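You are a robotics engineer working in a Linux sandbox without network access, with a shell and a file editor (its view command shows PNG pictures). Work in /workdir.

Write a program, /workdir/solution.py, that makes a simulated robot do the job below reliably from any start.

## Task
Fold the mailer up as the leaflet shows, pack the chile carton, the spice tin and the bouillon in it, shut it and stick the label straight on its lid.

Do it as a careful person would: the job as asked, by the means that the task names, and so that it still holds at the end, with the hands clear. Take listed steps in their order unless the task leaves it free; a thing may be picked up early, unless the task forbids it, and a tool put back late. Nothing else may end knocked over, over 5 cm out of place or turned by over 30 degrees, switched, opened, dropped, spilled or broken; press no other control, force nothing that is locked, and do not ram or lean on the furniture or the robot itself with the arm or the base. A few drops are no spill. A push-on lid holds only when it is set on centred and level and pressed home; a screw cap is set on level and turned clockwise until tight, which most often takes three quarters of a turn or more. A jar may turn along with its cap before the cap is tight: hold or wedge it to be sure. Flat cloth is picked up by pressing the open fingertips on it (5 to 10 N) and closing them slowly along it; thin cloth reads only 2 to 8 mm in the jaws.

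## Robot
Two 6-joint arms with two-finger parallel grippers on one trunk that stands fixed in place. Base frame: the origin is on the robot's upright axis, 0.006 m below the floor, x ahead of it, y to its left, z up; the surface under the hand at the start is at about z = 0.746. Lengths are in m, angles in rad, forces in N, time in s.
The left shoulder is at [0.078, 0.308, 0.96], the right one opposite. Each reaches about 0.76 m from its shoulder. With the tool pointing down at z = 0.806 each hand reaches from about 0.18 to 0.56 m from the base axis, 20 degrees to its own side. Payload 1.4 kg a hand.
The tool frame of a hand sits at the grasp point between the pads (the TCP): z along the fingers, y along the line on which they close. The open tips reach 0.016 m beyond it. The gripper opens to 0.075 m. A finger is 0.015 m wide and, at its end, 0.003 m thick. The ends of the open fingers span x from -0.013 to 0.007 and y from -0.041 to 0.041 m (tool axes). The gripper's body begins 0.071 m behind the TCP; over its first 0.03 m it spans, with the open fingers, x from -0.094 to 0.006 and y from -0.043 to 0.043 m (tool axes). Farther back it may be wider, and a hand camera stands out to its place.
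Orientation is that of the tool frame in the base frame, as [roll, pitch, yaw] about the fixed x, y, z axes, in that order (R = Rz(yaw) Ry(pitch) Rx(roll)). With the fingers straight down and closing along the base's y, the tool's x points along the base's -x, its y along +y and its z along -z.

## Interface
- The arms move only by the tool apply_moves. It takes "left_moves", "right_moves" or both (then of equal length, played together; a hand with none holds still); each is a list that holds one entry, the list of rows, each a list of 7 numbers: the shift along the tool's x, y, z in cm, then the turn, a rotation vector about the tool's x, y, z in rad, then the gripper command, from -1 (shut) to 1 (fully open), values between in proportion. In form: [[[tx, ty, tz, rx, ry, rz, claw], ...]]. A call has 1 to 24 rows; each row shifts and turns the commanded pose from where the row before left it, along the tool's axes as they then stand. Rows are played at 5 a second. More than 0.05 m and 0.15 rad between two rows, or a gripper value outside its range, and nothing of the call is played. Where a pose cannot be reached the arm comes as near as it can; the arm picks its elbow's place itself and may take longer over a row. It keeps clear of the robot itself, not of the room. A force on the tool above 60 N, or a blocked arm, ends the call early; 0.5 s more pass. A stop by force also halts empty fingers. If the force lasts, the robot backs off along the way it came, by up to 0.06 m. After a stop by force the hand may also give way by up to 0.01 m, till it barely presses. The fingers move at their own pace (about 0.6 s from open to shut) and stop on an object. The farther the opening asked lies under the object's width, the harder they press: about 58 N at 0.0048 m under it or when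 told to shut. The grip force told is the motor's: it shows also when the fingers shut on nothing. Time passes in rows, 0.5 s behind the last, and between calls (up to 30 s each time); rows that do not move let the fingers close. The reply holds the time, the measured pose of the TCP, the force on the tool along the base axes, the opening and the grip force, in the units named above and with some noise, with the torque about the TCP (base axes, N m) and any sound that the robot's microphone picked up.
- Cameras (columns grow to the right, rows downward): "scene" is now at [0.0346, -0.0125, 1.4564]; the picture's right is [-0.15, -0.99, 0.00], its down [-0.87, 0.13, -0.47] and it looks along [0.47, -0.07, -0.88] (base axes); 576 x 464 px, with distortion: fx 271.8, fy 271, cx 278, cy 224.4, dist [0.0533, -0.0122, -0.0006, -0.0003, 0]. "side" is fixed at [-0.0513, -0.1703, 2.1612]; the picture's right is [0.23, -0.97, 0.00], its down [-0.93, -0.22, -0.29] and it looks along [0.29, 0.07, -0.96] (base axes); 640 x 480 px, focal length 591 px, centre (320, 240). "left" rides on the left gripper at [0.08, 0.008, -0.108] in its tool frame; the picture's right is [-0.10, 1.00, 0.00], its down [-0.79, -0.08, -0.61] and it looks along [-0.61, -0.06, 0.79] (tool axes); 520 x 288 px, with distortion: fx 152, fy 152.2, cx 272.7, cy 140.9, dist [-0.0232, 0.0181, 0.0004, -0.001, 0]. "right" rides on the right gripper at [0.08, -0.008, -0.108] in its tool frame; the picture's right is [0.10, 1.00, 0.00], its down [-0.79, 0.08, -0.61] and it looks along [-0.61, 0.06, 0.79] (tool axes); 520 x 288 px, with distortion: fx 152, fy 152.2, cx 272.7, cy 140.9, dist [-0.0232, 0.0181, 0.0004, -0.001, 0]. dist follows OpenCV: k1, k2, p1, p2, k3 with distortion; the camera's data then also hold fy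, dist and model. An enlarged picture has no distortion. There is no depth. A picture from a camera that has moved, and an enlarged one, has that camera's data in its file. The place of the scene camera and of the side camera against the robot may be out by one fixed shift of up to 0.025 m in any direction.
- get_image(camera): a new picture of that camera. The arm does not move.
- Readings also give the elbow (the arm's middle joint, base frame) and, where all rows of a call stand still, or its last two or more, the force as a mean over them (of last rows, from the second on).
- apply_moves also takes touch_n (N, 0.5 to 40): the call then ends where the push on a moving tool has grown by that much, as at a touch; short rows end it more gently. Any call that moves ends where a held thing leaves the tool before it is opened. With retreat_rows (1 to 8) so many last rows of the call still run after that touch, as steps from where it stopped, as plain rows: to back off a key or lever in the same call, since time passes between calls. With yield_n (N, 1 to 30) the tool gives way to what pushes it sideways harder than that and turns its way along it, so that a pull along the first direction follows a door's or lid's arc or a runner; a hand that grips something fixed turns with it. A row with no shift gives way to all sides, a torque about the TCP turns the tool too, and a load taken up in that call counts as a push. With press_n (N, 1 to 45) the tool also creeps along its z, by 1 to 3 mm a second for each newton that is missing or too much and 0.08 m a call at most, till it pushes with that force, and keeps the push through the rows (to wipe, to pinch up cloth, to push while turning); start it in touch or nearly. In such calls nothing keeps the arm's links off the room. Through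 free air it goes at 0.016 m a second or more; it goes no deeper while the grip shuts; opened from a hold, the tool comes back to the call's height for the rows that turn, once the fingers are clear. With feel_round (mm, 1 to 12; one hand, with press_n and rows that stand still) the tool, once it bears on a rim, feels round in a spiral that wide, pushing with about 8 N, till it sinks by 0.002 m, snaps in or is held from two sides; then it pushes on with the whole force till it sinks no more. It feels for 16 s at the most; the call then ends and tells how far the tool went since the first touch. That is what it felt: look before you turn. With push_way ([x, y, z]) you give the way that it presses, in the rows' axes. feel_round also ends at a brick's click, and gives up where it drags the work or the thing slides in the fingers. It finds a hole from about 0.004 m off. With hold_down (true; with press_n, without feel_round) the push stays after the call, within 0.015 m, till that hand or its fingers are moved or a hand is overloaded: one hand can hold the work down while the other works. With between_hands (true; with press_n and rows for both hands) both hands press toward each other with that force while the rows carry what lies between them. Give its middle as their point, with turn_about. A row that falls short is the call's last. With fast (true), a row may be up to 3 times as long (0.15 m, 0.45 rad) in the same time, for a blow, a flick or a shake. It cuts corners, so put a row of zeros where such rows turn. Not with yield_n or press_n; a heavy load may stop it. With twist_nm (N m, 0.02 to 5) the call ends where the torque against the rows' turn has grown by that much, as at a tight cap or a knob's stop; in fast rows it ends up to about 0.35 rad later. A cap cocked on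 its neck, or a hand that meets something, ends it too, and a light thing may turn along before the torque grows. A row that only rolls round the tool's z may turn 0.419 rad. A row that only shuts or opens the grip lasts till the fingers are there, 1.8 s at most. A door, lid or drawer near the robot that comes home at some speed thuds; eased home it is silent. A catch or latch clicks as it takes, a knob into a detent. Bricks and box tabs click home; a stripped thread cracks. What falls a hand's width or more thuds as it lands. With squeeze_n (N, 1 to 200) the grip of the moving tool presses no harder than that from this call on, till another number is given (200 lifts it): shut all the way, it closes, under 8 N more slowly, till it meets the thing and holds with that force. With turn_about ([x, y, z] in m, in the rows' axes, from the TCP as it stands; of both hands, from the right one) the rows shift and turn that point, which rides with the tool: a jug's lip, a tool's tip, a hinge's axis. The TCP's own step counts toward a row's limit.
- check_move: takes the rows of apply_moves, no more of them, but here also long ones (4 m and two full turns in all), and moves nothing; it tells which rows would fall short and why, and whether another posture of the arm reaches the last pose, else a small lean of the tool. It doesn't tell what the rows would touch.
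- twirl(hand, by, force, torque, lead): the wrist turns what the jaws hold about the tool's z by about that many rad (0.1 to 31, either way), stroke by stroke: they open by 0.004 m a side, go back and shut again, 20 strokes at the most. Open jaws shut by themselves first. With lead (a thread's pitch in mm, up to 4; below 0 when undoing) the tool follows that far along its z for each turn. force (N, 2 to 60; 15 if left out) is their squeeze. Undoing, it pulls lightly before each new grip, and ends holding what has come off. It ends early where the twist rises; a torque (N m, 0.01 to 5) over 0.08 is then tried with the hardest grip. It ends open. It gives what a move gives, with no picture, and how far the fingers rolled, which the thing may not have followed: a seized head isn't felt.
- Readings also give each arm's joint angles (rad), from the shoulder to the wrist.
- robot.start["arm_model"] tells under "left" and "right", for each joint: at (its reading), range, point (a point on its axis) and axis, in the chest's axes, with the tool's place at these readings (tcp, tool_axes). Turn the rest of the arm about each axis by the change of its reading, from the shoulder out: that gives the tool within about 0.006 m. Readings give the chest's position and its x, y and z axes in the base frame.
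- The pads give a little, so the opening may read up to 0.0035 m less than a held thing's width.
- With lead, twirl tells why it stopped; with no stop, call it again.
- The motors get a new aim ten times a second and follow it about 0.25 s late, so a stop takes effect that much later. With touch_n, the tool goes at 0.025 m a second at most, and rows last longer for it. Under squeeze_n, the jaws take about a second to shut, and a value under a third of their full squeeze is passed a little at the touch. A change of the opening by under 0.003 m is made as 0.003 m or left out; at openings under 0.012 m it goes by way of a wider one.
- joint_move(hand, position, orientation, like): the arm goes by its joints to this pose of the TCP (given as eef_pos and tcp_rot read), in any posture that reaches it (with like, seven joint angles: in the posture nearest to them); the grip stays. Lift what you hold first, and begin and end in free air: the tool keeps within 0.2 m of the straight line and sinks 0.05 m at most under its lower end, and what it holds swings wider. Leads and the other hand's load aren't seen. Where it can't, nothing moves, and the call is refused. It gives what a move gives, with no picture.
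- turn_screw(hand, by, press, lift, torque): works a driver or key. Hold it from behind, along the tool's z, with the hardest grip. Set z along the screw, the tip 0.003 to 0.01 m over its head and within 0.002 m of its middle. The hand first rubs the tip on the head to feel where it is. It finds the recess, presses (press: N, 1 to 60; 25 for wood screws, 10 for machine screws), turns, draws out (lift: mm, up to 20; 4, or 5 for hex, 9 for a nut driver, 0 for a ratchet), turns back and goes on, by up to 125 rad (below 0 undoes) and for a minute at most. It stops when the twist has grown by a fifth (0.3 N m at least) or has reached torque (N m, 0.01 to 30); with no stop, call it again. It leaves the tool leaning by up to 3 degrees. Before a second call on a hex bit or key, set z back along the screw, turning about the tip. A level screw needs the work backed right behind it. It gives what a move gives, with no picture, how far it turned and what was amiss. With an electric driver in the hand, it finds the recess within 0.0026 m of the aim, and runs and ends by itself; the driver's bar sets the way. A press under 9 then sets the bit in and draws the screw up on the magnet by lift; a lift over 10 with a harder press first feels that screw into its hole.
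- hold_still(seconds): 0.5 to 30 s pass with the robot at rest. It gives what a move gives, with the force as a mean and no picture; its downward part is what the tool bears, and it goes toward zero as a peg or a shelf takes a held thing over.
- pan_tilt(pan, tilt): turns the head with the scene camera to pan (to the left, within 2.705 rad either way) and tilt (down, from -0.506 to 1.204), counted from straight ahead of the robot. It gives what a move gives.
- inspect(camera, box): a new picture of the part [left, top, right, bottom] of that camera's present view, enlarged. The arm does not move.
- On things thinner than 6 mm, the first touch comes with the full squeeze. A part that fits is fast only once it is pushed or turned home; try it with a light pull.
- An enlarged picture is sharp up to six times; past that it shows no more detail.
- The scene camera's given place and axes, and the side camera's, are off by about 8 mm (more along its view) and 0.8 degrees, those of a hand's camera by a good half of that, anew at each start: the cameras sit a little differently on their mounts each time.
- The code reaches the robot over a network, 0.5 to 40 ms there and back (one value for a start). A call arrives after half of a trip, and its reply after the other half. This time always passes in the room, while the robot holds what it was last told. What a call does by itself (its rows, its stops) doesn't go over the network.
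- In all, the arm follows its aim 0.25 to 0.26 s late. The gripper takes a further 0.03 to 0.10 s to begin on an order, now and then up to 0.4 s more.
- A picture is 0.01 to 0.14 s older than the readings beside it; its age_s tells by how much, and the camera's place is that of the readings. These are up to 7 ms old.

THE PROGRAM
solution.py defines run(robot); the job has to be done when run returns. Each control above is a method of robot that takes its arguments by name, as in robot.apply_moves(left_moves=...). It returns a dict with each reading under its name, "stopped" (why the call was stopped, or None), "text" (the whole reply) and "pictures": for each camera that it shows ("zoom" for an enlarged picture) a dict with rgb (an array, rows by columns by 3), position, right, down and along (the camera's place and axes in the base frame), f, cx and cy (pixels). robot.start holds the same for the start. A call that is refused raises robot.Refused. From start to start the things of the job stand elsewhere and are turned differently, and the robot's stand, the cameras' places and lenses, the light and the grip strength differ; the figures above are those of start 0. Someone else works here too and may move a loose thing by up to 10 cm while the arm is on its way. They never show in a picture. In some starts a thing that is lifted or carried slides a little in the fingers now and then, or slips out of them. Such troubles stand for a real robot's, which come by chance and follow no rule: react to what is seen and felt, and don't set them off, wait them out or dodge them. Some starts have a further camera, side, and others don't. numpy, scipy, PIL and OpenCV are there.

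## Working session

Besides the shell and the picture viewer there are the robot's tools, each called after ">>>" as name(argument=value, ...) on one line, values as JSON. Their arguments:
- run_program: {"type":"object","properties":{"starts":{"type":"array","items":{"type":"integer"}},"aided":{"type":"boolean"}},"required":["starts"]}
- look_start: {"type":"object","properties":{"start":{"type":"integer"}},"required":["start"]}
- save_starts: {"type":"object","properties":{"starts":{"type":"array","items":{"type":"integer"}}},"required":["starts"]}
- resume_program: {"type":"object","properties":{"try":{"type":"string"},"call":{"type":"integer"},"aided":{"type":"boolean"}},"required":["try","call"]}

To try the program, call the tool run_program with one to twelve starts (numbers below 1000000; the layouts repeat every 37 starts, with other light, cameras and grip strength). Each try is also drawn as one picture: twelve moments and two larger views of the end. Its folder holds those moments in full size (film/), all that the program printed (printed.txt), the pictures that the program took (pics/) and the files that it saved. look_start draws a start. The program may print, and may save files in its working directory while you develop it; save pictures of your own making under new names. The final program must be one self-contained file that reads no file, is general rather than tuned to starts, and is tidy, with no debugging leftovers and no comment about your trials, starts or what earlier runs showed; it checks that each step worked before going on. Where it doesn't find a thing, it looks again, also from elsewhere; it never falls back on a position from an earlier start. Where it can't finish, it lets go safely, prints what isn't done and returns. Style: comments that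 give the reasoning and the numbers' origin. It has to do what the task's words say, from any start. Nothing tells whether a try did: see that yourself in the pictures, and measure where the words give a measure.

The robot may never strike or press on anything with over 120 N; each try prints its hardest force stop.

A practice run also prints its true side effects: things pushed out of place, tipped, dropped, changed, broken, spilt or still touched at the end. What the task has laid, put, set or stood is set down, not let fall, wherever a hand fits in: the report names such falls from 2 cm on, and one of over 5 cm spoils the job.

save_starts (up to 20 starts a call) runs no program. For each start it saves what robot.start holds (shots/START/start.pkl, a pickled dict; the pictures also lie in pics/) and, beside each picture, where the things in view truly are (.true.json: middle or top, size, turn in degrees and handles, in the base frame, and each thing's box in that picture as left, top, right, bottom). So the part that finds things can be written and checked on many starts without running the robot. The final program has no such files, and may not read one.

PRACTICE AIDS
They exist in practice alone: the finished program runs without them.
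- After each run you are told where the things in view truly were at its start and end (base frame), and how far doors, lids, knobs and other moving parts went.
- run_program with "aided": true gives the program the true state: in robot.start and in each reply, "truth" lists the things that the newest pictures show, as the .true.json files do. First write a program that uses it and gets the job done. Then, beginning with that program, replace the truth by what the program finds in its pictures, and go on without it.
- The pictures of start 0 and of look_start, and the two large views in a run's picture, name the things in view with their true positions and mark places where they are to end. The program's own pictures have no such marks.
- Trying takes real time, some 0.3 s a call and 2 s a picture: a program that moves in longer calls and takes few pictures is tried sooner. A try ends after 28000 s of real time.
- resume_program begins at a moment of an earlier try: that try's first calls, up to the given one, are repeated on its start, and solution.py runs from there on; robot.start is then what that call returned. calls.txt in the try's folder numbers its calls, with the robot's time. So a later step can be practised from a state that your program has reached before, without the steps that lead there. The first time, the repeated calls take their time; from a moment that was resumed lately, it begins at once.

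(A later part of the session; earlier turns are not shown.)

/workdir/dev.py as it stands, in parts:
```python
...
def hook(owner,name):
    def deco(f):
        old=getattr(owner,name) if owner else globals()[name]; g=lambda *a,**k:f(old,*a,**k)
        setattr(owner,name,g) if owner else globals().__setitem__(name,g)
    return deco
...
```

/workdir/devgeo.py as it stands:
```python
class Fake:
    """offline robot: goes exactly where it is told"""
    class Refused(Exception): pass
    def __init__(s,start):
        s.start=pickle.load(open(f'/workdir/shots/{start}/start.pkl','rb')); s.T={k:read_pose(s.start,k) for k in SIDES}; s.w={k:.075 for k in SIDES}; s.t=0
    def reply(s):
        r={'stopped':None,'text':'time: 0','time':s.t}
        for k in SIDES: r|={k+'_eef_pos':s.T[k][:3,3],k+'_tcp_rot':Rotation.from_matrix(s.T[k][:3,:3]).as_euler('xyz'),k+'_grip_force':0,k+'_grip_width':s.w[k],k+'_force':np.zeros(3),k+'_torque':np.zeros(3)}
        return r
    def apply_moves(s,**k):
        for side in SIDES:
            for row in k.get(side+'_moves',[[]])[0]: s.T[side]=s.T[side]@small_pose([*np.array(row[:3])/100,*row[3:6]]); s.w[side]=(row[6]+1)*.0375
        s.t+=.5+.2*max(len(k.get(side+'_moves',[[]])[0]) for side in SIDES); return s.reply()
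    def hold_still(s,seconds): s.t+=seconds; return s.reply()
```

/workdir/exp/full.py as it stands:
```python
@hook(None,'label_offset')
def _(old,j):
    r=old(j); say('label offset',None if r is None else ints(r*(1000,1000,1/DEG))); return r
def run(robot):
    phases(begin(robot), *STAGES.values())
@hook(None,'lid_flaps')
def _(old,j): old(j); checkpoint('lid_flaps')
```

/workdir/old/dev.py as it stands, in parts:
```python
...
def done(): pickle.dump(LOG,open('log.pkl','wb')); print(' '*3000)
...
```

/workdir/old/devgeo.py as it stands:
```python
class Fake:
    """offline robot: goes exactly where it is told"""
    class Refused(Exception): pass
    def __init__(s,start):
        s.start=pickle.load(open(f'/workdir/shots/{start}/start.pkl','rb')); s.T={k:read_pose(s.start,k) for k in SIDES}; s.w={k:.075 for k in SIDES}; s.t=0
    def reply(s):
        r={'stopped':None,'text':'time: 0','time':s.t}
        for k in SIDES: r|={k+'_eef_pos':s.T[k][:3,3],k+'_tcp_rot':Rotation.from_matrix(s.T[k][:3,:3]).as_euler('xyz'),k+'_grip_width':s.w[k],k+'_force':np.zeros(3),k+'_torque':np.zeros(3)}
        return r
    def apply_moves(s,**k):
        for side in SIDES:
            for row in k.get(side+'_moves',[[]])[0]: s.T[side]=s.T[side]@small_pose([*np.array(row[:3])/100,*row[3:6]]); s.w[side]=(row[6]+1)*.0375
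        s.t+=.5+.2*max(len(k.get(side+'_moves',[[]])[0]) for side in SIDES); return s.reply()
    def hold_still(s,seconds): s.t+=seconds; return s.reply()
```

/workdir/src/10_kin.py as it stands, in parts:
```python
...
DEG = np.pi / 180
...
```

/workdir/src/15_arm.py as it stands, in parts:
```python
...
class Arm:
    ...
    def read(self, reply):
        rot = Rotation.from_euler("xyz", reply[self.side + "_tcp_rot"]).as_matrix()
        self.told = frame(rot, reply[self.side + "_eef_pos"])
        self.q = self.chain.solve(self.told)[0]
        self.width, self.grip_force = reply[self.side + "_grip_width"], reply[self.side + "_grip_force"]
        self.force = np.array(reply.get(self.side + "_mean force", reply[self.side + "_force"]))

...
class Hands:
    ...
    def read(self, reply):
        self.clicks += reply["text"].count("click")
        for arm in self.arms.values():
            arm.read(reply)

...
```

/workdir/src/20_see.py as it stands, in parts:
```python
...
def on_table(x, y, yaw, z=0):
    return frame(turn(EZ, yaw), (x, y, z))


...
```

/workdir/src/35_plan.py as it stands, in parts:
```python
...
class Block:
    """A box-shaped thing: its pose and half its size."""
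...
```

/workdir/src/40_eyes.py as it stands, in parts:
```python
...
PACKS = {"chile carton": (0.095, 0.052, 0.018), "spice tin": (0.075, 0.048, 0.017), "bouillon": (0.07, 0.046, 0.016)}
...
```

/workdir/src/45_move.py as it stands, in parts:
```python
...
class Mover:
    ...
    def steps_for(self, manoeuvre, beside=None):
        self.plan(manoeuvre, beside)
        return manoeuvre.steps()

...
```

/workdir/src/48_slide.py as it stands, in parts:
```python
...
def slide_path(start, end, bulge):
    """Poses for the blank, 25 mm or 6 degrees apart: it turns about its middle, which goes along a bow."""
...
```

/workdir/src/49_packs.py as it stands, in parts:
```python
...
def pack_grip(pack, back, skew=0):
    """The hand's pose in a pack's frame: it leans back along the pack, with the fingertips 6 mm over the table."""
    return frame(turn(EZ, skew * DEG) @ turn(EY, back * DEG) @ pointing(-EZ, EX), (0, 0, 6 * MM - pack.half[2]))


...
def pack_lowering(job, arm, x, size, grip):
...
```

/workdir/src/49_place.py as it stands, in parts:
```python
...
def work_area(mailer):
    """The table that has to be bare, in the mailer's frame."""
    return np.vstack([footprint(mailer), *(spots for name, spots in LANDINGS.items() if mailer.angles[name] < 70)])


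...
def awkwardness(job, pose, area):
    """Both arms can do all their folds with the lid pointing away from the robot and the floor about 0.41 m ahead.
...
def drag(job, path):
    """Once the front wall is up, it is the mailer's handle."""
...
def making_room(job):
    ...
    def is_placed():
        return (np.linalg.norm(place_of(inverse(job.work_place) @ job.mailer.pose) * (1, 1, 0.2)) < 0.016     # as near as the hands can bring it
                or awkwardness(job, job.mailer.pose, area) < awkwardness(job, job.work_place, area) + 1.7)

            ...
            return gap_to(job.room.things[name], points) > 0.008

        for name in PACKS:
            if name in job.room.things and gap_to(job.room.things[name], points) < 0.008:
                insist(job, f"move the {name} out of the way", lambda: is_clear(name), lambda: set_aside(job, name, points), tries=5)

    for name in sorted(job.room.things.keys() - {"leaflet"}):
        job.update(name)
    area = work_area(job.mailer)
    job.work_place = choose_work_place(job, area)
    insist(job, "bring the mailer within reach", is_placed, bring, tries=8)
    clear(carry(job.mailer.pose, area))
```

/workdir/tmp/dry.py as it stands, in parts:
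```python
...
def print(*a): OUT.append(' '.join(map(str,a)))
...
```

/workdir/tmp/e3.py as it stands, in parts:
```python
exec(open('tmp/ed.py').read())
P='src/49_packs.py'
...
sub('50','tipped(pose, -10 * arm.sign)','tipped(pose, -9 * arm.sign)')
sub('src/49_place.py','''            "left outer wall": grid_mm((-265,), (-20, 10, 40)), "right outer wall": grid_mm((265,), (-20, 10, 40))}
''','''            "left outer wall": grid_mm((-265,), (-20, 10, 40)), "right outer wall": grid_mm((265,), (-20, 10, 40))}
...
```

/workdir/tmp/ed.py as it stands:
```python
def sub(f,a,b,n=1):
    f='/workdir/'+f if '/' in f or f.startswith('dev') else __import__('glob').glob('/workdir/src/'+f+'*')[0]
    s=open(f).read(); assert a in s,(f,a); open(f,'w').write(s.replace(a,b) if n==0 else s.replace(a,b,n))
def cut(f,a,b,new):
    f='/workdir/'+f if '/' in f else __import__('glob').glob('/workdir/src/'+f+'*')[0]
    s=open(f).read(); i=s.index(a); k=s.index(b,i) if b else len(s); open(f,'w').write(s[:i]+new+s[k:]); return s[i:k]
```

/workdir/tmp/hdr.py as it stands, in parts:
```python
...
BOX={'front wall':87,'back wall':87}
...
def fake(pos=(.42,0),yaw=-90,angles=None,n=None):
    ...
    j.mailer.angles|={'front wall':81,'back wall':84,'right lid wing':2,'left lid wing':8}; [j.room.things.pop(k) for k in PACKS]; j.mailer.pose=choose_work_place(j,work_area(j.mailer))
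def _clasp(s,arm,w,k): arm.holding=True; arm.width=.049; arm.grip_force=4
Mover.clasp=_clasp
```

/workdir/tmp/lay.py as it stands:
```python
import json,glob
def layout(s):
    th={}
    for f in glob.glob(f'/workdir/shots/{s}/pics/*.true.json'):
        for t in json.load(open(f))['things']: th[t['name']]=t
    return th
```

```bash
cd /workdir && cat > tmp/t1.py <<'EOF'
exec(open('tmp/hdr.py').read())
for pos in ((.38,.24),(.44,0),(.37,0)):
  for F in (30,42,55):
    j=fake(pos,-80,{'front wall':F})
    try: drag(j,slide_path(j.mailer.pose,on_table(.41,pos[1]*.8,-85*DEG,.74),np.zeros(2)))
    except Trouble as t: print(pos,F,t)
j=fake((.41,0),-88,BOX)
for x,n,a in ((54,'bouillon',j.right),(54,'bouillon',j.left),(60,'bouillon',j.right),(5,'spice tin',j.left),(-50,'chile carton',j.left)):
    b=Block(np.eye(4),PACKS[n]); j.steps_for(pack_lowering(j,a,x,np.array(PACKS[n]),pack_grip(b,29)))
EOF
python3 tmp/t1.py 2>&1 | grep -v "^[0-9]* " | cut -c1-120
```

```text
plan l drag.<locals>.dragging x=0 lean=2 | plate:112 (0s)
plan r drag.<locals>.dragging x=28 lean=23 | plate:108 (0s)
travel strain drag r 0,108,108 plate:108
plan l drag.<locals>.dragging x=0 lean=2 | plate:75 (0s)
plan r drag.<locals>.dragging x=23 lean=28 | plate:66 (1s)
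travel strain drag r 0,66,66 plate:66
plan l drag.<locals>.dragging x=0 lean=9 | plate:26 (0s)
plan r drag.<locals>.dragging x=38 lean=5 | plate:27 (1s)
plan l drag.<locals>.dragging x=6 lean=14 | plate:103 (0s)
plan r drag.<locals>.dragging x=21 lean=15 | plate:102 (0s)
travel strain drag r 0,79,79 plate:79
plan l drag.<locals>.dragging x=4 lean=14 | plate:47 (0s)
plan r drag.<locals>.dragging x=18 lean=14 | plate:46 (0s)
travel strain drag r 0,38,38 plate:38
plan l drag.<locals>.dragging x=0 lean=4 | plate:123 F:8 (0s)
plan r drag.<locals>.dragging x=60 lean=15 | plate:119 F:5 (0s)
travel strain drag r 0,119,119 plate:119
plan l drag.<locals>.dragging x=0 lean=0 | plate:82 F:3 (0s)
plan r drag.<locals>.dragging x=60 lean=18 | plate:78 (0s)
travel strain drag r 0,78,78 plate:78
plan l drag.<locals>.dragging x=0 lean=12 | plate:36 (0s)
plan r drag.<locals>.dragging x=60 lean=4 | plate:33 (0s)
travel strain drag r 0,33,33 plate:33
plan r pack_lowering lean=16 | lid:7 tuck:1 Rt:4 Ri:5 Rw:1 (1s)
```

```bash
cd /workdir && python3 - <<'EOF'
exec(open('tmp/ed.py').read())
f='src/49_place.py'
sub(f,'''                or awkwardness(job, job.mailer.pose, area) < awkwardness(job, job.work_place, area) + 1.7)''','''                or awkwardness(job, job.mailer.pose, area) < awkwardness(job, job.work_place, area) + next(leeway))''')
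sub(f,'''    area = work_area(job.mailer)
    job.work_place''','''    area, leeway = work_area(job.mailer), iter((1.7, 1.7, 1.7, 1.7, 3, 5, 8, 11, 15))      # in the end a poorer place has to do
    job.work_place''')
EOF
cat > tmp/unused.py <<'EOF'
import ast,glob,re,collections
src=''.join(open(f).read() for f in sorted(glob.glob('/workdir/src/[0-9]*.py')))
t=ast.parse(src); used=collections.Counter()
for n in ast.walk(t):
    if isinstance(n,ast.Name) and isinstance(n.ctx,ast.Load): used[n.id]+=1
    if isinstance(n,ast.Attribute) and isinstance(n.ctx,ast.Load): used[n.attr]+=1
for n in ast.walk(t):
    names=[]
    if isinstance(n,(ast.FunctionDef,ast.ClassDef)): names=[n.name]
    if isinstance(n,(ast.Import,ast.ImportFrom)): names=[(a.asname or a.name) for a in n.names]
    if isinstance(n,ast.Name) and isinstance(n.ctx,ast.Store): names=[n.id]
    if isinstance(n,ast.Attribute) and isinstance(n.ctx,ast.Store): names=[n.attr]
    for k in names:
        if not used[k] and k not in('_','__init__','run'): print('unused',k,n.lineno)
    if isinstance(n,ast.FunctionDef):
        loc={m.id for m in ast.walk(n) if isinstance(m,ast.Name) and isinstance(m.ctx,ast.Load)}
        for a in n.args.args:
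            if a.arg not in loc and a.arg!='self': print('unused arg',n.name,a.arg)
        for m in ast.walk(n):
            if isinstance(m,ast.Name) and isinstance(m.ctx,ast.Store) and m.id not in loc and m.id!='_': print('unused local',n.name,m.id)
L=src.split('\n'); print(len(L),'lines; longest',max(map(len,L)),'; >140:',sum(len(l)>140 for l in L))
EOF
python3 tmp/unused.py; head -22 src/10_kin.py; cat src/70_run.py
```

```text
2845 lines; longest 169 ; >140: 25
from contextlib import contextmanager, suppress
from functools import lru_cache, partial
from itertools import product

import cv2
import numpy as np
from scipy.optimize import least_squares
from scipy.spatial.transform import Rotation

SIDES = ("left", "right")
EX, EY, EZ = np.eye(3)
NO_MOVE = np.eye(4)
MM = 0.001
DEG = np.pi / 180


class Trouble(Exception):
    """A step has failed and could not be put right."""


# ---------------------------------------------------------------- geometry

# ------------------------------------------------------------- the whole job

STAGES = {"finding the things": getting_ready, "the front wall": front_wall, "the back wall": back_wall, "the ears": ears,
          "the side walls": sides, "packing": packing, "shutting the lid": shutting, "the label": labelling}


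def run(robot):
    job, todo = Job(robot), dict(STAGES)
    try:
        for name, stage in STAGES.items():
            stage(job)
            del todo[name]
    except (Trouble, robot.Refused) as trouble:
        print(f"Giving up: {trouble}. Not done: {', '.join(todo)}.")
    for arm in (job.left, job.right):
        with suppress(Trouble):
            job.withdraw(arm)
```

```bash
cd /workdir && cat > src/05_doc.py <<'EOF'
"""Folds a flat mailer up into a box, packs three things into it, shuts it and labels it.

The steps are the leaflet's: front and back wall up, ears in, side walls up and rolled in till their tabs click, packs in,
the lid's wings and tuck flap bent, lid shut with both inside the walls, label on the lid.

The arms are soft and their readings are some millimetres off, so the program first calibrates arms and cameras against
the flat blank. From then on it keeps a model of the mailer (its place and the angle of each crease) and of the things
around it, fits that to new pictures after each step, and repeats a step until the pictures show it done.
"""

EOF
./mk exp/full.py && python3 -c "import ast;ast.parse(open('solution.py').read())" && S=1 W=100 timeout 500 ./dry "[4]" "[boxed,packing]" | tail -5
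```

```text
  File "<src>", line 1849, in put_in
    return next(self.gen)
  File "<src>", line 1698, in picked_up
TypeError: _clasp() missing 1 required positional argument: 'k'
```

```bash
cd /workdir && sed -i 's/def _clasp(s,arm,w,k)/def _clasp(s,arm,w)/' tmp/hdr.py && S=1 W=100 timeout 500 ./dry "[4]" "[boxed,packing]" | tail -4; S=1 W=100 timeout 500 ./dry "[5]" "[front_wall]" | tail -3
```

```text
4 place 41,-2,-88; at 41,-2,-88; pack_lowering l Lt:7 Li:8; FAIL the fingers have missed the spice t
5 place 41,4,-88; FAIL the fingers have missed the spice tin @front_wall/making_room/bring/clear/set
```

```bash
cd /workdir && grep -n "_clasp" -A4 tmp/hdr.py | cut -c1-200; cat >> tmp/hdr.py <<'EOF'
@hook(Mover,'grip')
def _(old,s,arm,force): return _clasp(s,arm,.048) if force==10 else old(s,arm,force)
EOF
S=1 W=100 timeout 500 ./dry "[4]" "[boxed,packing]" | tail -4; S=1 W=100 timeout 500 ./dry "[5]" "[front_wall]" | tail -3
```

```text
31:def _clasp(s,arm,w): arm.holding=True; arm.width=.049; arm.grip_force=4
32:Mover.clasp=_clasp
4 place 41,-2,-88; at 41,-2,-88; pack_lowering l Lt:7 Li:8; pack_lowering l lid:7; aside b 29,-46; p
5 place 41,4,-88; aside s 50,34; slide -162,86 > 41,4,-88; place 41,3,-88 4s
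```

>>> run_program(starts=[70,55,57,59,60,61,64,65,66,67,69,71], aided=true)

```text
start 70: the program ran to its end; ended at 599 s after 364 calls; force stops 0; side effects: none; picture: runs/095_start70/film.png
truly, at the start (base frame, m): mailer middle [0.257, 0.107, 0.747], turned -87.0 degrees; chile carton middle [0.297, 0.569, 0.754], turned -107.0 degrees; mailer inside top [0.261, 0.107, 0.748], turned -87.0 degrees; spice tin middle [0.222, 0.402, 0.754], turned -85.0 degrees; bouillon middle [0.3, -0.209, 0.753], turned 1.0 degrees; label middle [0.448, -0.101, 0.821], turned -102.0 degrees; mailer left inner wall middle [0.247, 0.311, 0.747], turned to 0.0 degrees (shut 90.0, open 0.0); mailer left wall top middle [0.249, 0.277, 0.747], turned to 0.0 degrees (shut 90.0, open 0.0); mailer left outer wall middle [0.25, 0.242, 0.747], turned to 0.0 degrees (shut 90.0, open 0.0); mailer left back ear middle [0.347, 0.241, 0.747], turned to 0.0 degrees (shut 90.0, open 0.0); mailer left front ear middle [0.154, 0.232, 0.747], turned to -0.0 degrees (shut 90.0, open 0.0); mailer left lid wing middle [0.447, 0.232, 0.747], turned to 0.0 degrees (shut 90.0, open 0.0); mailer right inner wall middle [0.267, -0.097, 0.747], turned to 0.0 degrees (shut 90.0, open 0.0); label feeder middle [0.481, -0.108, 0.783], turned -102.0 degrees; mailer back wall middle [0.355, 0.112, 0.747], turned to -0.0 degrees (shut 90.0, open 0.0); mailer right wall top middle [0.265, -0.063, 0.747], turned to 0.0 degrees (shut 90.0, open 0.0)
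truly, at the end (base frame, m): mailer middle [0.321, 0.233, 0.747], turned -77.0 degrees; chile carton middle [0.297, 0.569, 0.754], turned -107.0 degrees; mailer inside top [0.325, 0.234, 0.749], turned -77.0 degrees; spice tin middle [0.4, 0.537, 0.754], turned -77.0 degrees; bouillon middle [0.3, -0.209, 0.753], turned 1.0 degrees; label middle [0.448, -0.101, 0.821], turned -102.0 degrees; mailer left outer wall middle [0.291, 0.365, 0.747], turned to 0.2 degrees (shut 90.0, open 0.0); mailer left front ear middle [0.206, 0.34, 0.767], turned to -0.0 degrees (shut 90.0, open 0.0); mailer left wall top middle [0.284, 0.399, 0.747], turned to 1.0 degrees (shut 90.0, open 0.0); mailer left inner wall middle [0.276, 0.432, 0.749], turned to 0.8 degrees (shut 90.0, open 0.0); mailer left back ear middle [0.387, 0.381, 0.747], turned to 0.0 degrees (shut 90.0, open 0.0); mailer front wall middle [0.234, 0.214, 0.768], turned to 42.6 degrees (shut 90.0, open 0.0); mailer back wall middle [0.417, 0.255, 0.747], turned to -0.0 degrees (shut 90.0, open 0.0); mailer left lid wing middle [0.487, 0.389, 0.747], turned to 0.0 degrees (shut 90.0, open 0.0); mailer lid middle [0.511, 0.276, 0.747], turned to 0.0 degrees (shut 90.0, open 0.0); mailer right front ear middle [0.263, 0.087, 0.767], turned to -1.3 degrees (shut 90.0, open 0.0)
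truly, parts that move: mailer left inner wall turns from 90 (shut) to 0 (open) degrees: 0 at the start, 0 to 1 on the way, 0.8 at the end; mailer left wall top turns from 90 (shut) to 0 (open) degrees: 0 at the start, 0 to 1.3 on the way, 1 at the end; mailer left outer wall turns from 90 (shut) to 0 (open) degrees: 0 at the start, 0 to 2.4 on the way, 0.2 at the end; mailer left back ear turns from 90 (shut) to 0 (open) degrees: 0 at the start, 0 to 0 on the way, 0 at the end; mailer left front ear turns from 90 (shut) to 0 (open) degrees: -0 at the start, -0 to -0 on the way, -0 at the end; mailer left lid wing turns from 90 (shut) to 0 (open) degrees: 0 at the start, 0 to 0 on the way, 0 at the end; mailer right inner wall turns from 90 (shut) to 0 (open) degrees: 0 at the start, 0 to 2.4 on the way, 1.3 at the end; mailer back wall turns from 90 (shut) to 0 (open) degrees: -0 at the start, -0 to -0 on the way, -0 at the end

start 55: the program ran to its end; ended at 1414 s after 751 calls; force stops 0; side effects: none; picture: runs/095_start55/film.png
truly, at the start (base frame, m): mailer middle [0.347, -0.021, 0.737], turned -84.0 degrees; chile carton middle [0.549, 0.388, 0.745], turned -94.0 degrees; mailer inside top [0.351, -0.021, 0.739], turned -84.0 degrees; spice tin middle [0.448, 0.274, 0.744], turned -118.0 degrees; bouillon middle [0.464, -0.363, 0.744], turned 106.0 degrees; label middle [0.553, -0.284, 0.811], turned -57.0 degrees; mailer left outer wall middle [0.332, 0.113, 0.737], turned to 0.0 degrees (shut 90.0, open 0.0); mailer left wall top middle [0.329, 0.148, 0.737], turned to 0.0 degrees (shut 90.0, open 0.0); mailer left front ear middle [0.237, 0.097, 0.737], turned to -0.0 degrees (shut 90.0, open 0.0); mailer left inner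 wall middle [0.325, 0.182, 0.737], turned to 0.0 degrees (shut 90.0, open 0.0); mailer left back ear middle [0.429, 0.118, 0.737], turned to 0.0 degrees (shut 90.0, open 0.0); mailer right front ear middle [0.265, -0.161, 0.737], turned to -0.0 degrees (shut 90.0, open 0.0); mailer right outer wall middle [0.362, -0.156, 0.737], turned to 0.0 degrees (shut 90.0, open 0.0); mailer right wall top middle [0.366, -0.19, 0.737], turned to 0.0 degrees (shut 90.0, open 0.0); mailer front wall middle [0.25, -0.032, 0.737], turned to 0.0 degrees (shut 90.0, open 0.0); mailer right inner wall middle [0.37, -0.224, 0.737], turned to 0.0 degrees (shut 90.0, open 0.0)
truly, at the end (base frame, m): mailer middle [0.376, -0.004, 0.737], turned -85.0 degrees; chile carton middle [0.372, 0.054, 0.748], turned 5.0 degrees; mailer inside top [0.38, -0.003, 0.739], turned -85.0 degrees; spice tin middle [0.38, -0.005, 0.747], turned -176.0 degrees; bouillon middle [0.39, -0.065, 0.747], turned -173.0 degrees; label middle [0.378, -0.026, 0.8], turned -85.0 degrees; mailer right wall top middle [0.385, -0.103, 0.801], turned to 81.1 degrees (shut 90.0, open 0.0); mailer right front ear middle [0.349, -0.107, 0.768], turned to 89.6 degrees (shut 90.0, open 0.0); mailer left wall top middle [0.367, 0.096, 0.801], turned to 81.8 degrees (shut 90.0, open 0.0); mailer right outer wall middle [0.386, -0.107, 0.769], turned to 89.6 degrees (shut 90.0, open 0.0); mailer right inner wall middle [0.385, -0.1, 0.771], turned to 98.1 degrees (shut 90.0, open 0.0); mailer right lid wing middle [0.384, -0.094, 0.775], turned to 93.5 degrees (shut 90.0, open 0.0); mailer left front ear middle [0.33, 0.093, 0.768], turned to 89.6 degrees (shut 90.0, open 0.0); mailer left outer wall middle [0.367, 0.099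, 0.769], turned to 89.6 degrees (shut 90.0, open 0.0); mailer left inner wall middle [0.367, 0.092, 0.77], turned to 97.5 degrees (shut 90.0, open 0.0); mailer right back ear middle [0.421, -0.1, 0.767], turned to 89.6 degrees (shut 90.0, open 0.0)
truly, parts that move: mailer left outer wall turns from 90 (shut) to 0 (open) degrees: 0 at the start, -0.3 to 90.4 on the way, 89.6 at the end; mailer left wall top turns from 90 (shut) to 0 (open) degrees: 0 at the start, 0 to 98.3 on the way, 81.8 at the end; mailer left front ear turns from 90 (shut) to 0 (open) degrees: -0 at the start, -25.5 to 166.4 on the way, 89.6 at the end; mailer left inner wall turns from 90 (shut) to 0 (open) degrees: 0 at the start, 0 to 108.8 on the way, 97.5 at the end; mailer left back ear turns from 90 (shut) to 0 (open) degrees: 0 at the start, -24.3 to 153.6 on the way, 89.6 at the end; mailer right front ear turns from 90 (shut) to 0 (open) degrees: -0 at the start, -25.5 to 156.2 on the way, 89.6 at the end; mailer right outer wall turns from 90 (shut) to 0 (open) degrees: 0 at the start, -0.1 to 90.4 on the way, 89.6 at the end; mailer right wall top turns from 90 (shut) to 0 (open) degrees: 0 at the start, 0 to 98.6 on the way, 81.1 at the end

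start 57: the program ran to its end; ended at 1055 s after 571 calls; force stops 0; side effects: none; picture: runs/095_start57/film.png
truly, at the start (base frame, m): mailer middle [0.354, 0.152, 0.74], turned -115.0 degrees; chile carton middle [0.584, 0.41, 0.748], turned 165.0 degrees; mailer inside top [0.357, 0.151, 0.742], turned -115.0 degrees; spice tin middle [0.33, 0.445, 0.747], turned 135.0 degrees; bouillon middle [0.504, -0.155, 0.747], turned 3.0 degrees; label middle [0.516, -0.3, 0.814], turned -114.0 degrees; mailer left front ear middle [0.32, 0.311, 0.74], turned to -0.0 degrees (shut 90.0, open 0.0); mailer front wall middle [0.265, 0.193, 0.74], turned to 0.0 degrees (shut 90.0, open 0.0); mailer left outer wall middle [0.41, 0.275, 0.74], turned to 0.0 degrees (shut 90.0, open 0.0); mailer left wall top middle [0.425, 0.307, 0.74], turned to 0.0 degrees (shut 90.0, open 0.0); mailer left inner wall middle [0.439, 0.338, 0.74], turned to 0.0 degrees (shut 90.0, open 0.0); label feeder middle [0.546, -0.314, 0.776], turned -114.0 degrees; mailer left back ear middle [0.496, 0.23, 0.74], turned to 0.0 degrees (shut 90.0, open 0.0); mailer back wall middle [0.443, 0.111, 0.74], turned to -0.0 degrees (shut 90.0, open 0.0); mailer right front ear middle [0.211, 0.075, 0.74], turned to -0.0 degrees (shut 90.0, open 0.0); mailer right outer wall middle [0.297, 0.03, 0.74], turned to 0.0 degrees (shut 90.0, open 0.0)
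truly, at the end (base frame, m): mailer middle [0.385, 0.002, 0.74], turned -96.0 degrees; chile carton middle [0.383, 0.049, 0.751], turned -178.0 degrees; mailer inside top [0.389, 0.002, 0.742], turned -96.0 degrees; spice tin middle [0.393, -0.047, 0.75], turned 173.0 degrees; bouillon middle [0.411, -0.23, 0.747], turned -5.0 degrees; label middle [0.516, -0.3, 0.814], turned -114.0 degrees; mailer left lid wing middle [0.461, 0.111, 0.87], turned to 7.4 degrees (shut 90.0, open 0.0); mailer left wall top middle [0.395, 0.102, 0.804], turned to 79.6 degrees (shut 90.0, open 0.0); mailer left front ear middle [0.358, 0.105, 0.771], turned to 89.6 degrees (shut 90.0, open 0.0); mailer right lid wing middle [0.441, -0.12, 0.87], turned to 1.5 degrees (shut 90.0, open 0.0); mailer left outer wall middle [0.395, 0.105, 0.772], turned to 89.6 degrees (shut 90.0, open 0.0); mailer left inner wall middle [0.394, 0.098, 0.773], turned to 99.7 degrees (shut 90.0, open 0.0); mailer right wall top middle [0.375, -0.098, 0.804], turned to 79.5 degrees (shut 90.0, open 0.0); label feeder middle [0.546, -0.314, 0.776], turned -114.0 degrees; mailer left back ear middle [0.431, 0.098, 0.771], turned to 89.6 degrees (shut 90.0, open 0.0); mailer right front ear middle [0.338, -0.094, 0.771], turned to 89.6 degrees (shut 90.0, open 0.0)
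truly, parts that move: mailer left front ear turns from 90 (shut) to 0 (open) degrees: -0 at the start, -24.1 to 168.3 on the way, 89.6 at the end; mailer front wall turns from 90 (shut) to 0 (open) degrees: 0 at the start, 0 to 145 on the way, 89.4 at the end; mailer left outer wall turns from 90 (shut) to 0 (open) degrees: 0 at the start, -0.2 to 90.4 on the way, 89.6 at the end; mailer left wall top turns from 90 (shut) to 0 (open) degrees: 0 at the start, 0 to 98.4 on the way, 79.6 at the end; mailer left inner wall turns from 90 (shut) to 0 (open) degrees: 0 at the start, 0 to 109.5 on the way, 99.7 at the end; mailer left back ear turns from 90 (shut) to 0 (open) degrees: 0 at the start, -15.8 to 153.2 on the way, 89.6 at the end; mailer back wall turns from 90 (shut) to 0 (open) degrees: -0 at the start, -0 to 143.3 on the way, 89.6 at the end; mailer right front ear turns from 90 (shut) to 0 (open) degrees: -0 at the start, -24.1 to 162.4 on the way, 89.6 at the end

start 59: the program ran to its end; ended at 1437 s after 781 calls; force stops 0; side effects: none; picture: runs/095_start59/film.png
truly, at the start (base frame, m): mailer middle [0.413, 0.104, 0.733], turned -90.0 degrees; chile carton middle [0.481, 0.43, 0.74], turned -169.0 degrees; mailer inside top [0.417, 0.104, 0.734], turned -90.0 degrees; spice tin middle [0.258, 0.355, 0.74], turned -70.0 degrees; bouillon middle [0.316, -0.109, 0.739], turned 106.0 degrees; label middle [0.464, -0.331, 0.807], turned -73.0 degrees; mailer left front ear middle [0.316, 0.233, 0.733], turned to -0.0 degrees (shut 90.0, open 0.0); mailer left wall top middle [0.413, 0.273, 0.733], turned to 0.0 degrees (shut 90.0, open 0.0); mailer left inner wall middle [0.413, 0.308, 0.733], turned to 0.0 degrees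 (shut 90.0, open 0.0); mailer left outer wall middle [0.413, 0.239, 0.733], turned to 0.0 degrees (shut 90.0, open 0.0); mailer right front ear middle [0.317, -0.026, 0.733], turned to -0.0 degrees (shut 90.0, open 0.0); mailer front wall middle [0.315, 0.103, 0.733], turned to 0.0 degrees (shut 90.0, open 0.0); mailer right outer wall middle [0.413, -0.031, 0.733], turned to 0.0 degrees (shut 90.0, open 0.0); mailer right wall top middle [0.414, -0.066, 0.733], turned to 0.0 degrees (shut 90.0, open 0.0); mailer left back ear middle [0.51, 0.234, 0.733], turned to 0.0 degrees (shut 90.0, open 0.0); mailer right inner wall middle [0.414, -0.101, 0.733], turned to 0.0 degrees (shut 90.0, open 0.0)
truly, at the end (base frame, m): mailer middle [0.395, -0.013, 0.733], turned -90.0 degrees; chile carton middle [0.403, 0.042, 0.743], turned 180.0 degrees; mailer inside top [0.399, -0.013, 0.734], turned -90.0 degrees; spice tin middle [0.4, -0.012, 0.743], turned -2.0 degrees; bouillon middle [0.397, -0.076, 0.742], turned -180.0 degrees; label middle [0.397, -0.036, 0.795], turned -91.0 degrees; label feeder middle [0.496, -0.322, 0.769], turned -73.0 degrees; mailer right wall top middle [0.394, -0.113, 0.797], turned to 79.9 degrees (shut 90.0, open 0.0); mailer right front ear middle [0.358, -0.113, 0.763], turned to 89.6 degrees (shut 90.0, open 0.0); mailer right outer wall middle [0.394, -0.116, 0.765], turned to 89.6 degrees (shut 90.0, open 0.0); mailer left wall top middle [0.395, 0.087, 0.796], turned to 82.5 degrees (shut 90.0, open 0.0); mailer right inner wall middle [0.394, -0.109, 0.766], turned to 99.4 degrees (shut 90.0, open 0.0); mailer right lid wing middle [0.395, -0.104, 0.77], turned to 91.2 degrees (shut 90.0, open 0.0); mailer left front ear middle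 [0.359, 0.087, 0.763], turned to 89.6 degrees (shut 90.0, open 0.0); mailer left outer wall middle [0.396, 0.091, 0.765], turned to 89.6 degrees (shut 90.0, open 0.0); mailer right back ear middle [0.431, -0.113, 0.763], turned to 89.6 degrees (shut 90.0, open 0.0)
truly, parts that move: mailer left front ear turns from 90 (shut) to 0 (open) degrees: -0 at the start, -24.3 to 142 on the way, 89.6 at the end; mailer left wall top turns from 90 (shut) to 0 (open) degrees: 0 at the start, 0 to 98.3 on the way, 82.5 at the end; mailer left inner wall turns from 90 (shut) to 0 (open) degrees: 0 at the start, 0 to 109.1 on the way, 96.8 at the end; mailer left outer wall turns from 90 (shut) to 0 (open) degrees: 0 at the start, -0.1 to 90.4 on the way, 89.6 at the end; mailer right front ear turns from 90 (shut) to 0 (open) degrees: -0 at the start, -24.3 to 158.8 on the way, 89.6 at the end; mailer front wall turns from 90 (shut) to 0 (open) degrees: 0 at the start, 0 to 145.1 on the way, 89.8 at the end; mailer right outer wall turns from 90 (shut) to 0 (open) degrees: 0 at the start, -0.1 to 90.4 on the way, 89.6 at the end; mailer right wall top turns from 90 (shut) to 0 (open) degrees: 0 at the start, 0 to 97.9 on the way, 79.9 at the end

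start 60: the program ran to its end; ended at 1528 s after 824 calls; force stops 0; side effects: none; picture: runs/095_start60/film.png
truly, at the start (base frame, m): mailer middle [0.355, -0.019, 0.742], turned -105.0 degrees; chile carton middle [0.556, 0.24, 0.749], turned -11.0 degrees; mailer inside top [0.359, -0.02, 0.743], turned -105.0 degrees; spice tin middle [0.421, 0.327, 0.749], turned -164.0 degrees; bouillon middle [0.315, -0.383, 0.748], turned -107.0 degrees; label middle [0.44, -0.399, 0.815], turned -66.0 degrees; mailer left front ear middle [0.296, 0.132, 0.742], turned to -0.0 degrees (shut 90.0, open 0.0); mailer right inner wall middle [0.301, -0.216, 0.742], turned to 0.0 degrees (shut 90.0, open 0.0); mailer right wall top middle [0.31, -0.183, 0.742], turned to 0.0 degrees (shut 90.0, open 0.0); mailer right outer wall middle [0.319, -0.149, 0.742], turned to 0.0 degrees (shut 90.0, open 0.0); mailer left outer wall middle [0.391, 0.111, 0.742], turned to 0.0 degrees (shut 90.0, open 0.0); mailer left wall top middle [0.4, 0.145, 0.742], turned to 0.0 degrees (shut 90.0, open 0.0); mailer right back ear middle [0.414, -0.17, 0.742], turned to 0.0 degrees (shut 90.0, open 0.0); mailer left inner wall middle [0.409, 0.178, 0.742], turned to 0.0 degrees (shut 90.0, open 0.0); mailer front wall middle [0.261, 0.007, 0.742], turned to 0.0 degrees (shut 90.0, open 0.0); mailer right front ear middle [0.228, -0.118, 0.742], turned to -0.0 degrees (shut 90.0, open 0.0)
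truly, at the end (base frame, m): mailer middle [0.388, 0.011, 0.742], turned -73.0 degrees; chile carton middle [0.382, 0.065, 0.752], turned 15.0 degrees; mailer inside top [0.392, 0.012, 0.743], turned -73.0 degrees; spice tin middle [0.405, 0.011, 0.752], turned -167.0 degrees; bouillon middle [0.41, -0.049, 0.751], turned 16.0 degrees; label middle [0.394, -0.01, 0.804], turned -74.0 degrees; label feeder middle [0.47, -0.386, 0.778], turned -66.0 degrees; mailer left wall top middle [0.36, 0.107, 0.805], turned to 80.2 degrees (shut 90.0, open 0.0); mailer left outer wall middle [0.359, 0.11, 0.773], turned to 89.6 degrees (shut 90.0, open 0.0); mailer left back ear middle [0.394, 0.117, 0.771], turned to 89.6 degrees (shut 90.0, open 0.0); mailer left inner wall middle [0.361, 0.103, 0.775], turned to 99.0 degrees (shut 90.0, open 0.0); mailer left lid wing middle [0.362, 0.098, 0.779], turned to 91.5 degrees (shut 90.0, open 0.0); mailer left front ear middle [0.324, 0.096, 0.772], turned to 89.6 degrees (shut 90.0, open 0.0); mailer right front ear middle [0.382, -0.096, 0.772], turned to 89.6 degrees (shut 90.0, open 0.0); mailer right wall top middle [0.417, -0.085, 0.805], turned to 80.4 degrees (shut 90.0, open 0.0); mailer right outer wall middle [0.418, -0.089, 0.773], turned to 89.6 degrees (shut 90.0, open 0.0)
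truly, parts that move: mailer left front ear turns from 90 (shut) to 0 (open) degrees: -0 at the start, -25.3 to 163.2 on the way, 89.6 at the end; mailer right inner wall turns from 90 (shut) to 0 (open) degrees: 0 at the start, 0 to 107.5 on the way, 98.9 at the end; mailer right wall top turns from 90 (shut) to 0 (open) degrees: 0 at the start, 0 to 97.4 on the way, 80.4 at the end; mailer right outer wall turns from 90 (shut) to 0 (open) degrees: 0 at the start, -0.1 to 90.4 on the way, 89.6 at the end; mailer left outer wall turns from 90 (shut) to 0 (open) degrees: 0 at the start, -0.2 to 90.4 on the way, 89.6 at the end; mailer left wall top turns from 90 (shut) to 0 (open) degrees: 0 at the start, 0 to 98.4 on the way, 80.2 at the end; mailer right back ear turns from 90 (shut) to 0 (open) degrees: 0 at the start, -14.8 to 155 on the way, 89.6 at the end; mailer left inner wall turns from 90 (shut) to 0 (open) degrees: 0 at the start, 0 to 107.2 on the way, 99 at the end

start 61: the program ran to its end; ended at 1433 s after 777 calls; force stops 0; side effects: none; picture: runs/095_start61/film.png
truly, at the start (base frame, m): mailer middle [0.389, -0.027, 0.743], turned -95.0 degrees; chile carton middle [0.572, 0.176, 0.75], turned -31.0 degrees; mailer inside top [0.393, -0.028, 0.744], turned -95.0 degrees; spice tin middle [0.264, 0.213, 0.75], turned 45.0 degrees; bouillon middle [0.379, -0.413, 0.749], turned 141.0 degrees; label middle [0.483, -0.47, 0.816], turned -101.0 degrees; mailer right front ear middle [0.28, -0.148, 0.743], turned to -0.0 degrees (shut 90.0, open 0.0); mailer right wall top middle [0.373, -0.197, 0.743], turned to 0.0 degrees (shut 90.0, open 0.0); mailer right outer wall middle [0.376, -0.162, 0.743], turned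 to 0.0 degrees (shut 90.0, open 0.0); mailer right inner wall middle [0.369, -0.231, 0.743], turned to 0.0 degrees (shut 90.0, open 0.0); mailer front wall middle [0.291, -0.018, 0.743], turned to 0.0 degrees (shut 90.0, open 0.0); mailer right back ear middle [0.473, -0.166, 0.743], turned to 0.0 degrees (shut 90.0, open 0.0); mailer left inner wall middle [0.408, 0.176, 0.743], turned to 0.0 degrees (shut 90.0, open 0.0); mailer back wall middle [0.486, -0.037, 0.743], turned to -0.0 degrees (shut 90.0, open 0.0); mailer left wall top middle [0.404, 0.142, 0.743], turned to 0.0 degrees (shut 90.0, open 0.0); mailer left front ear middle [0.304, 0.111, 0.743], turned to -0.0 degrees (shut 90.0, open 0.0)
truly, at the end (base frame, m): mailer middle [0.382, -0.002, 0.743], turned -87.0 degrees; chile carton middle [0.382, 0.053, 0.753], turned 2.0 degrees; mailer inside top [0.386, -0.002, 0.744], turned -87.0 degrees; spice tin middle [0.384, -0.003, 0.753], turned 2.0 degrees; bouillon middle [0.386, -0.061, 0.752], turned -177.0 degrees; label middle [0.386, -0.019, 0.805], turned -87.0 degrees; mailer right wall top middle [0.387, -0.102, 0.806], turned to 79.9 degrees (shut 90.0, open 0.0); label feeder middle [0.515, -0.476, 0.779], turned -101.0 degrees; mailer right front ear middle [0.35, -0.104, 0.773], turned to 89.6 degrees (shut 90.0, open 0.0); mailer right outer wall middle [0.387, -0.105, 0.774], turned to 89.6 degrees (shut 90.0, open 0.0); mailer right inner wall middle [0.387, -0.098, 0.776], turned to 99.4 degrees (shut 90.0, open 0.0); mailer right lid wing middle [0.386, -0.093, 0.78], turned to 91.6 degrees (shut 90.0, open 0.0); mailer left wall top middle [0.377, 0.098, 0.806], turned to 81.0 degrees (shut 90.0, open 0.0); mailer left front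 ear middle [0.34, 0.096, 0.773], turned to 89.6 degrees (shut 90.0, open 0.0); mailer left outer wall middle [0.377, 0.102, 0.774], turned to 89.6 degrees (shut 90.0, open 0.0); mailer left inner wall middle [0.377, 0.094, 0.776], turned to 98.3 degrees (shut 90.0, open 0.0)
truly, parts that move: mailer right front ear turns from 90 (shut) to 0 (open) degrees: -0 at the start, -20.6 to 160.9 on the way, 89.6 at the end; mailer right wall top turns from 90 (shut) to 0 (open) degrees: 0 at the start, 0 to 95.4 on the way, 79.9 at the end; mailer right outer wall turns from 90 (shut) to 0 (open) degrees: 0 at the start, -0.1 to 90.6 on the way, 89.6 at the end; mailer right inner wall turns from 90 (shut) to 0 (open) degrees: 0 at the start, 0 to 110.9 on the way, 99.4 at the end; mailer front wall turns from 90 (shut) to 0 (open) degrees: 0 at the start, 0 to 143.8 on the way, 89.4 at the end; mailer right back ear turns from 90 (shut) to 0 (open) degrees: 0 at the start, -19.5 to 154.4 on the way, 89.6 at the end; mailer left inner wall turns from 90 (shut) to 0 (open) degrees: 0 at the start, 0 to 108.2 on the way, 98.3 at the end; mailer back wall turns from 90 (shut) to 0 (open) degrees: -0 at the start, -0 to 110.3 on the way, 90.9 at the end

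start 64: the program ran to its end; ended at 1385 s after 720 calls; force stops 0; side effects: none; picture: runs/095_start64/film.png
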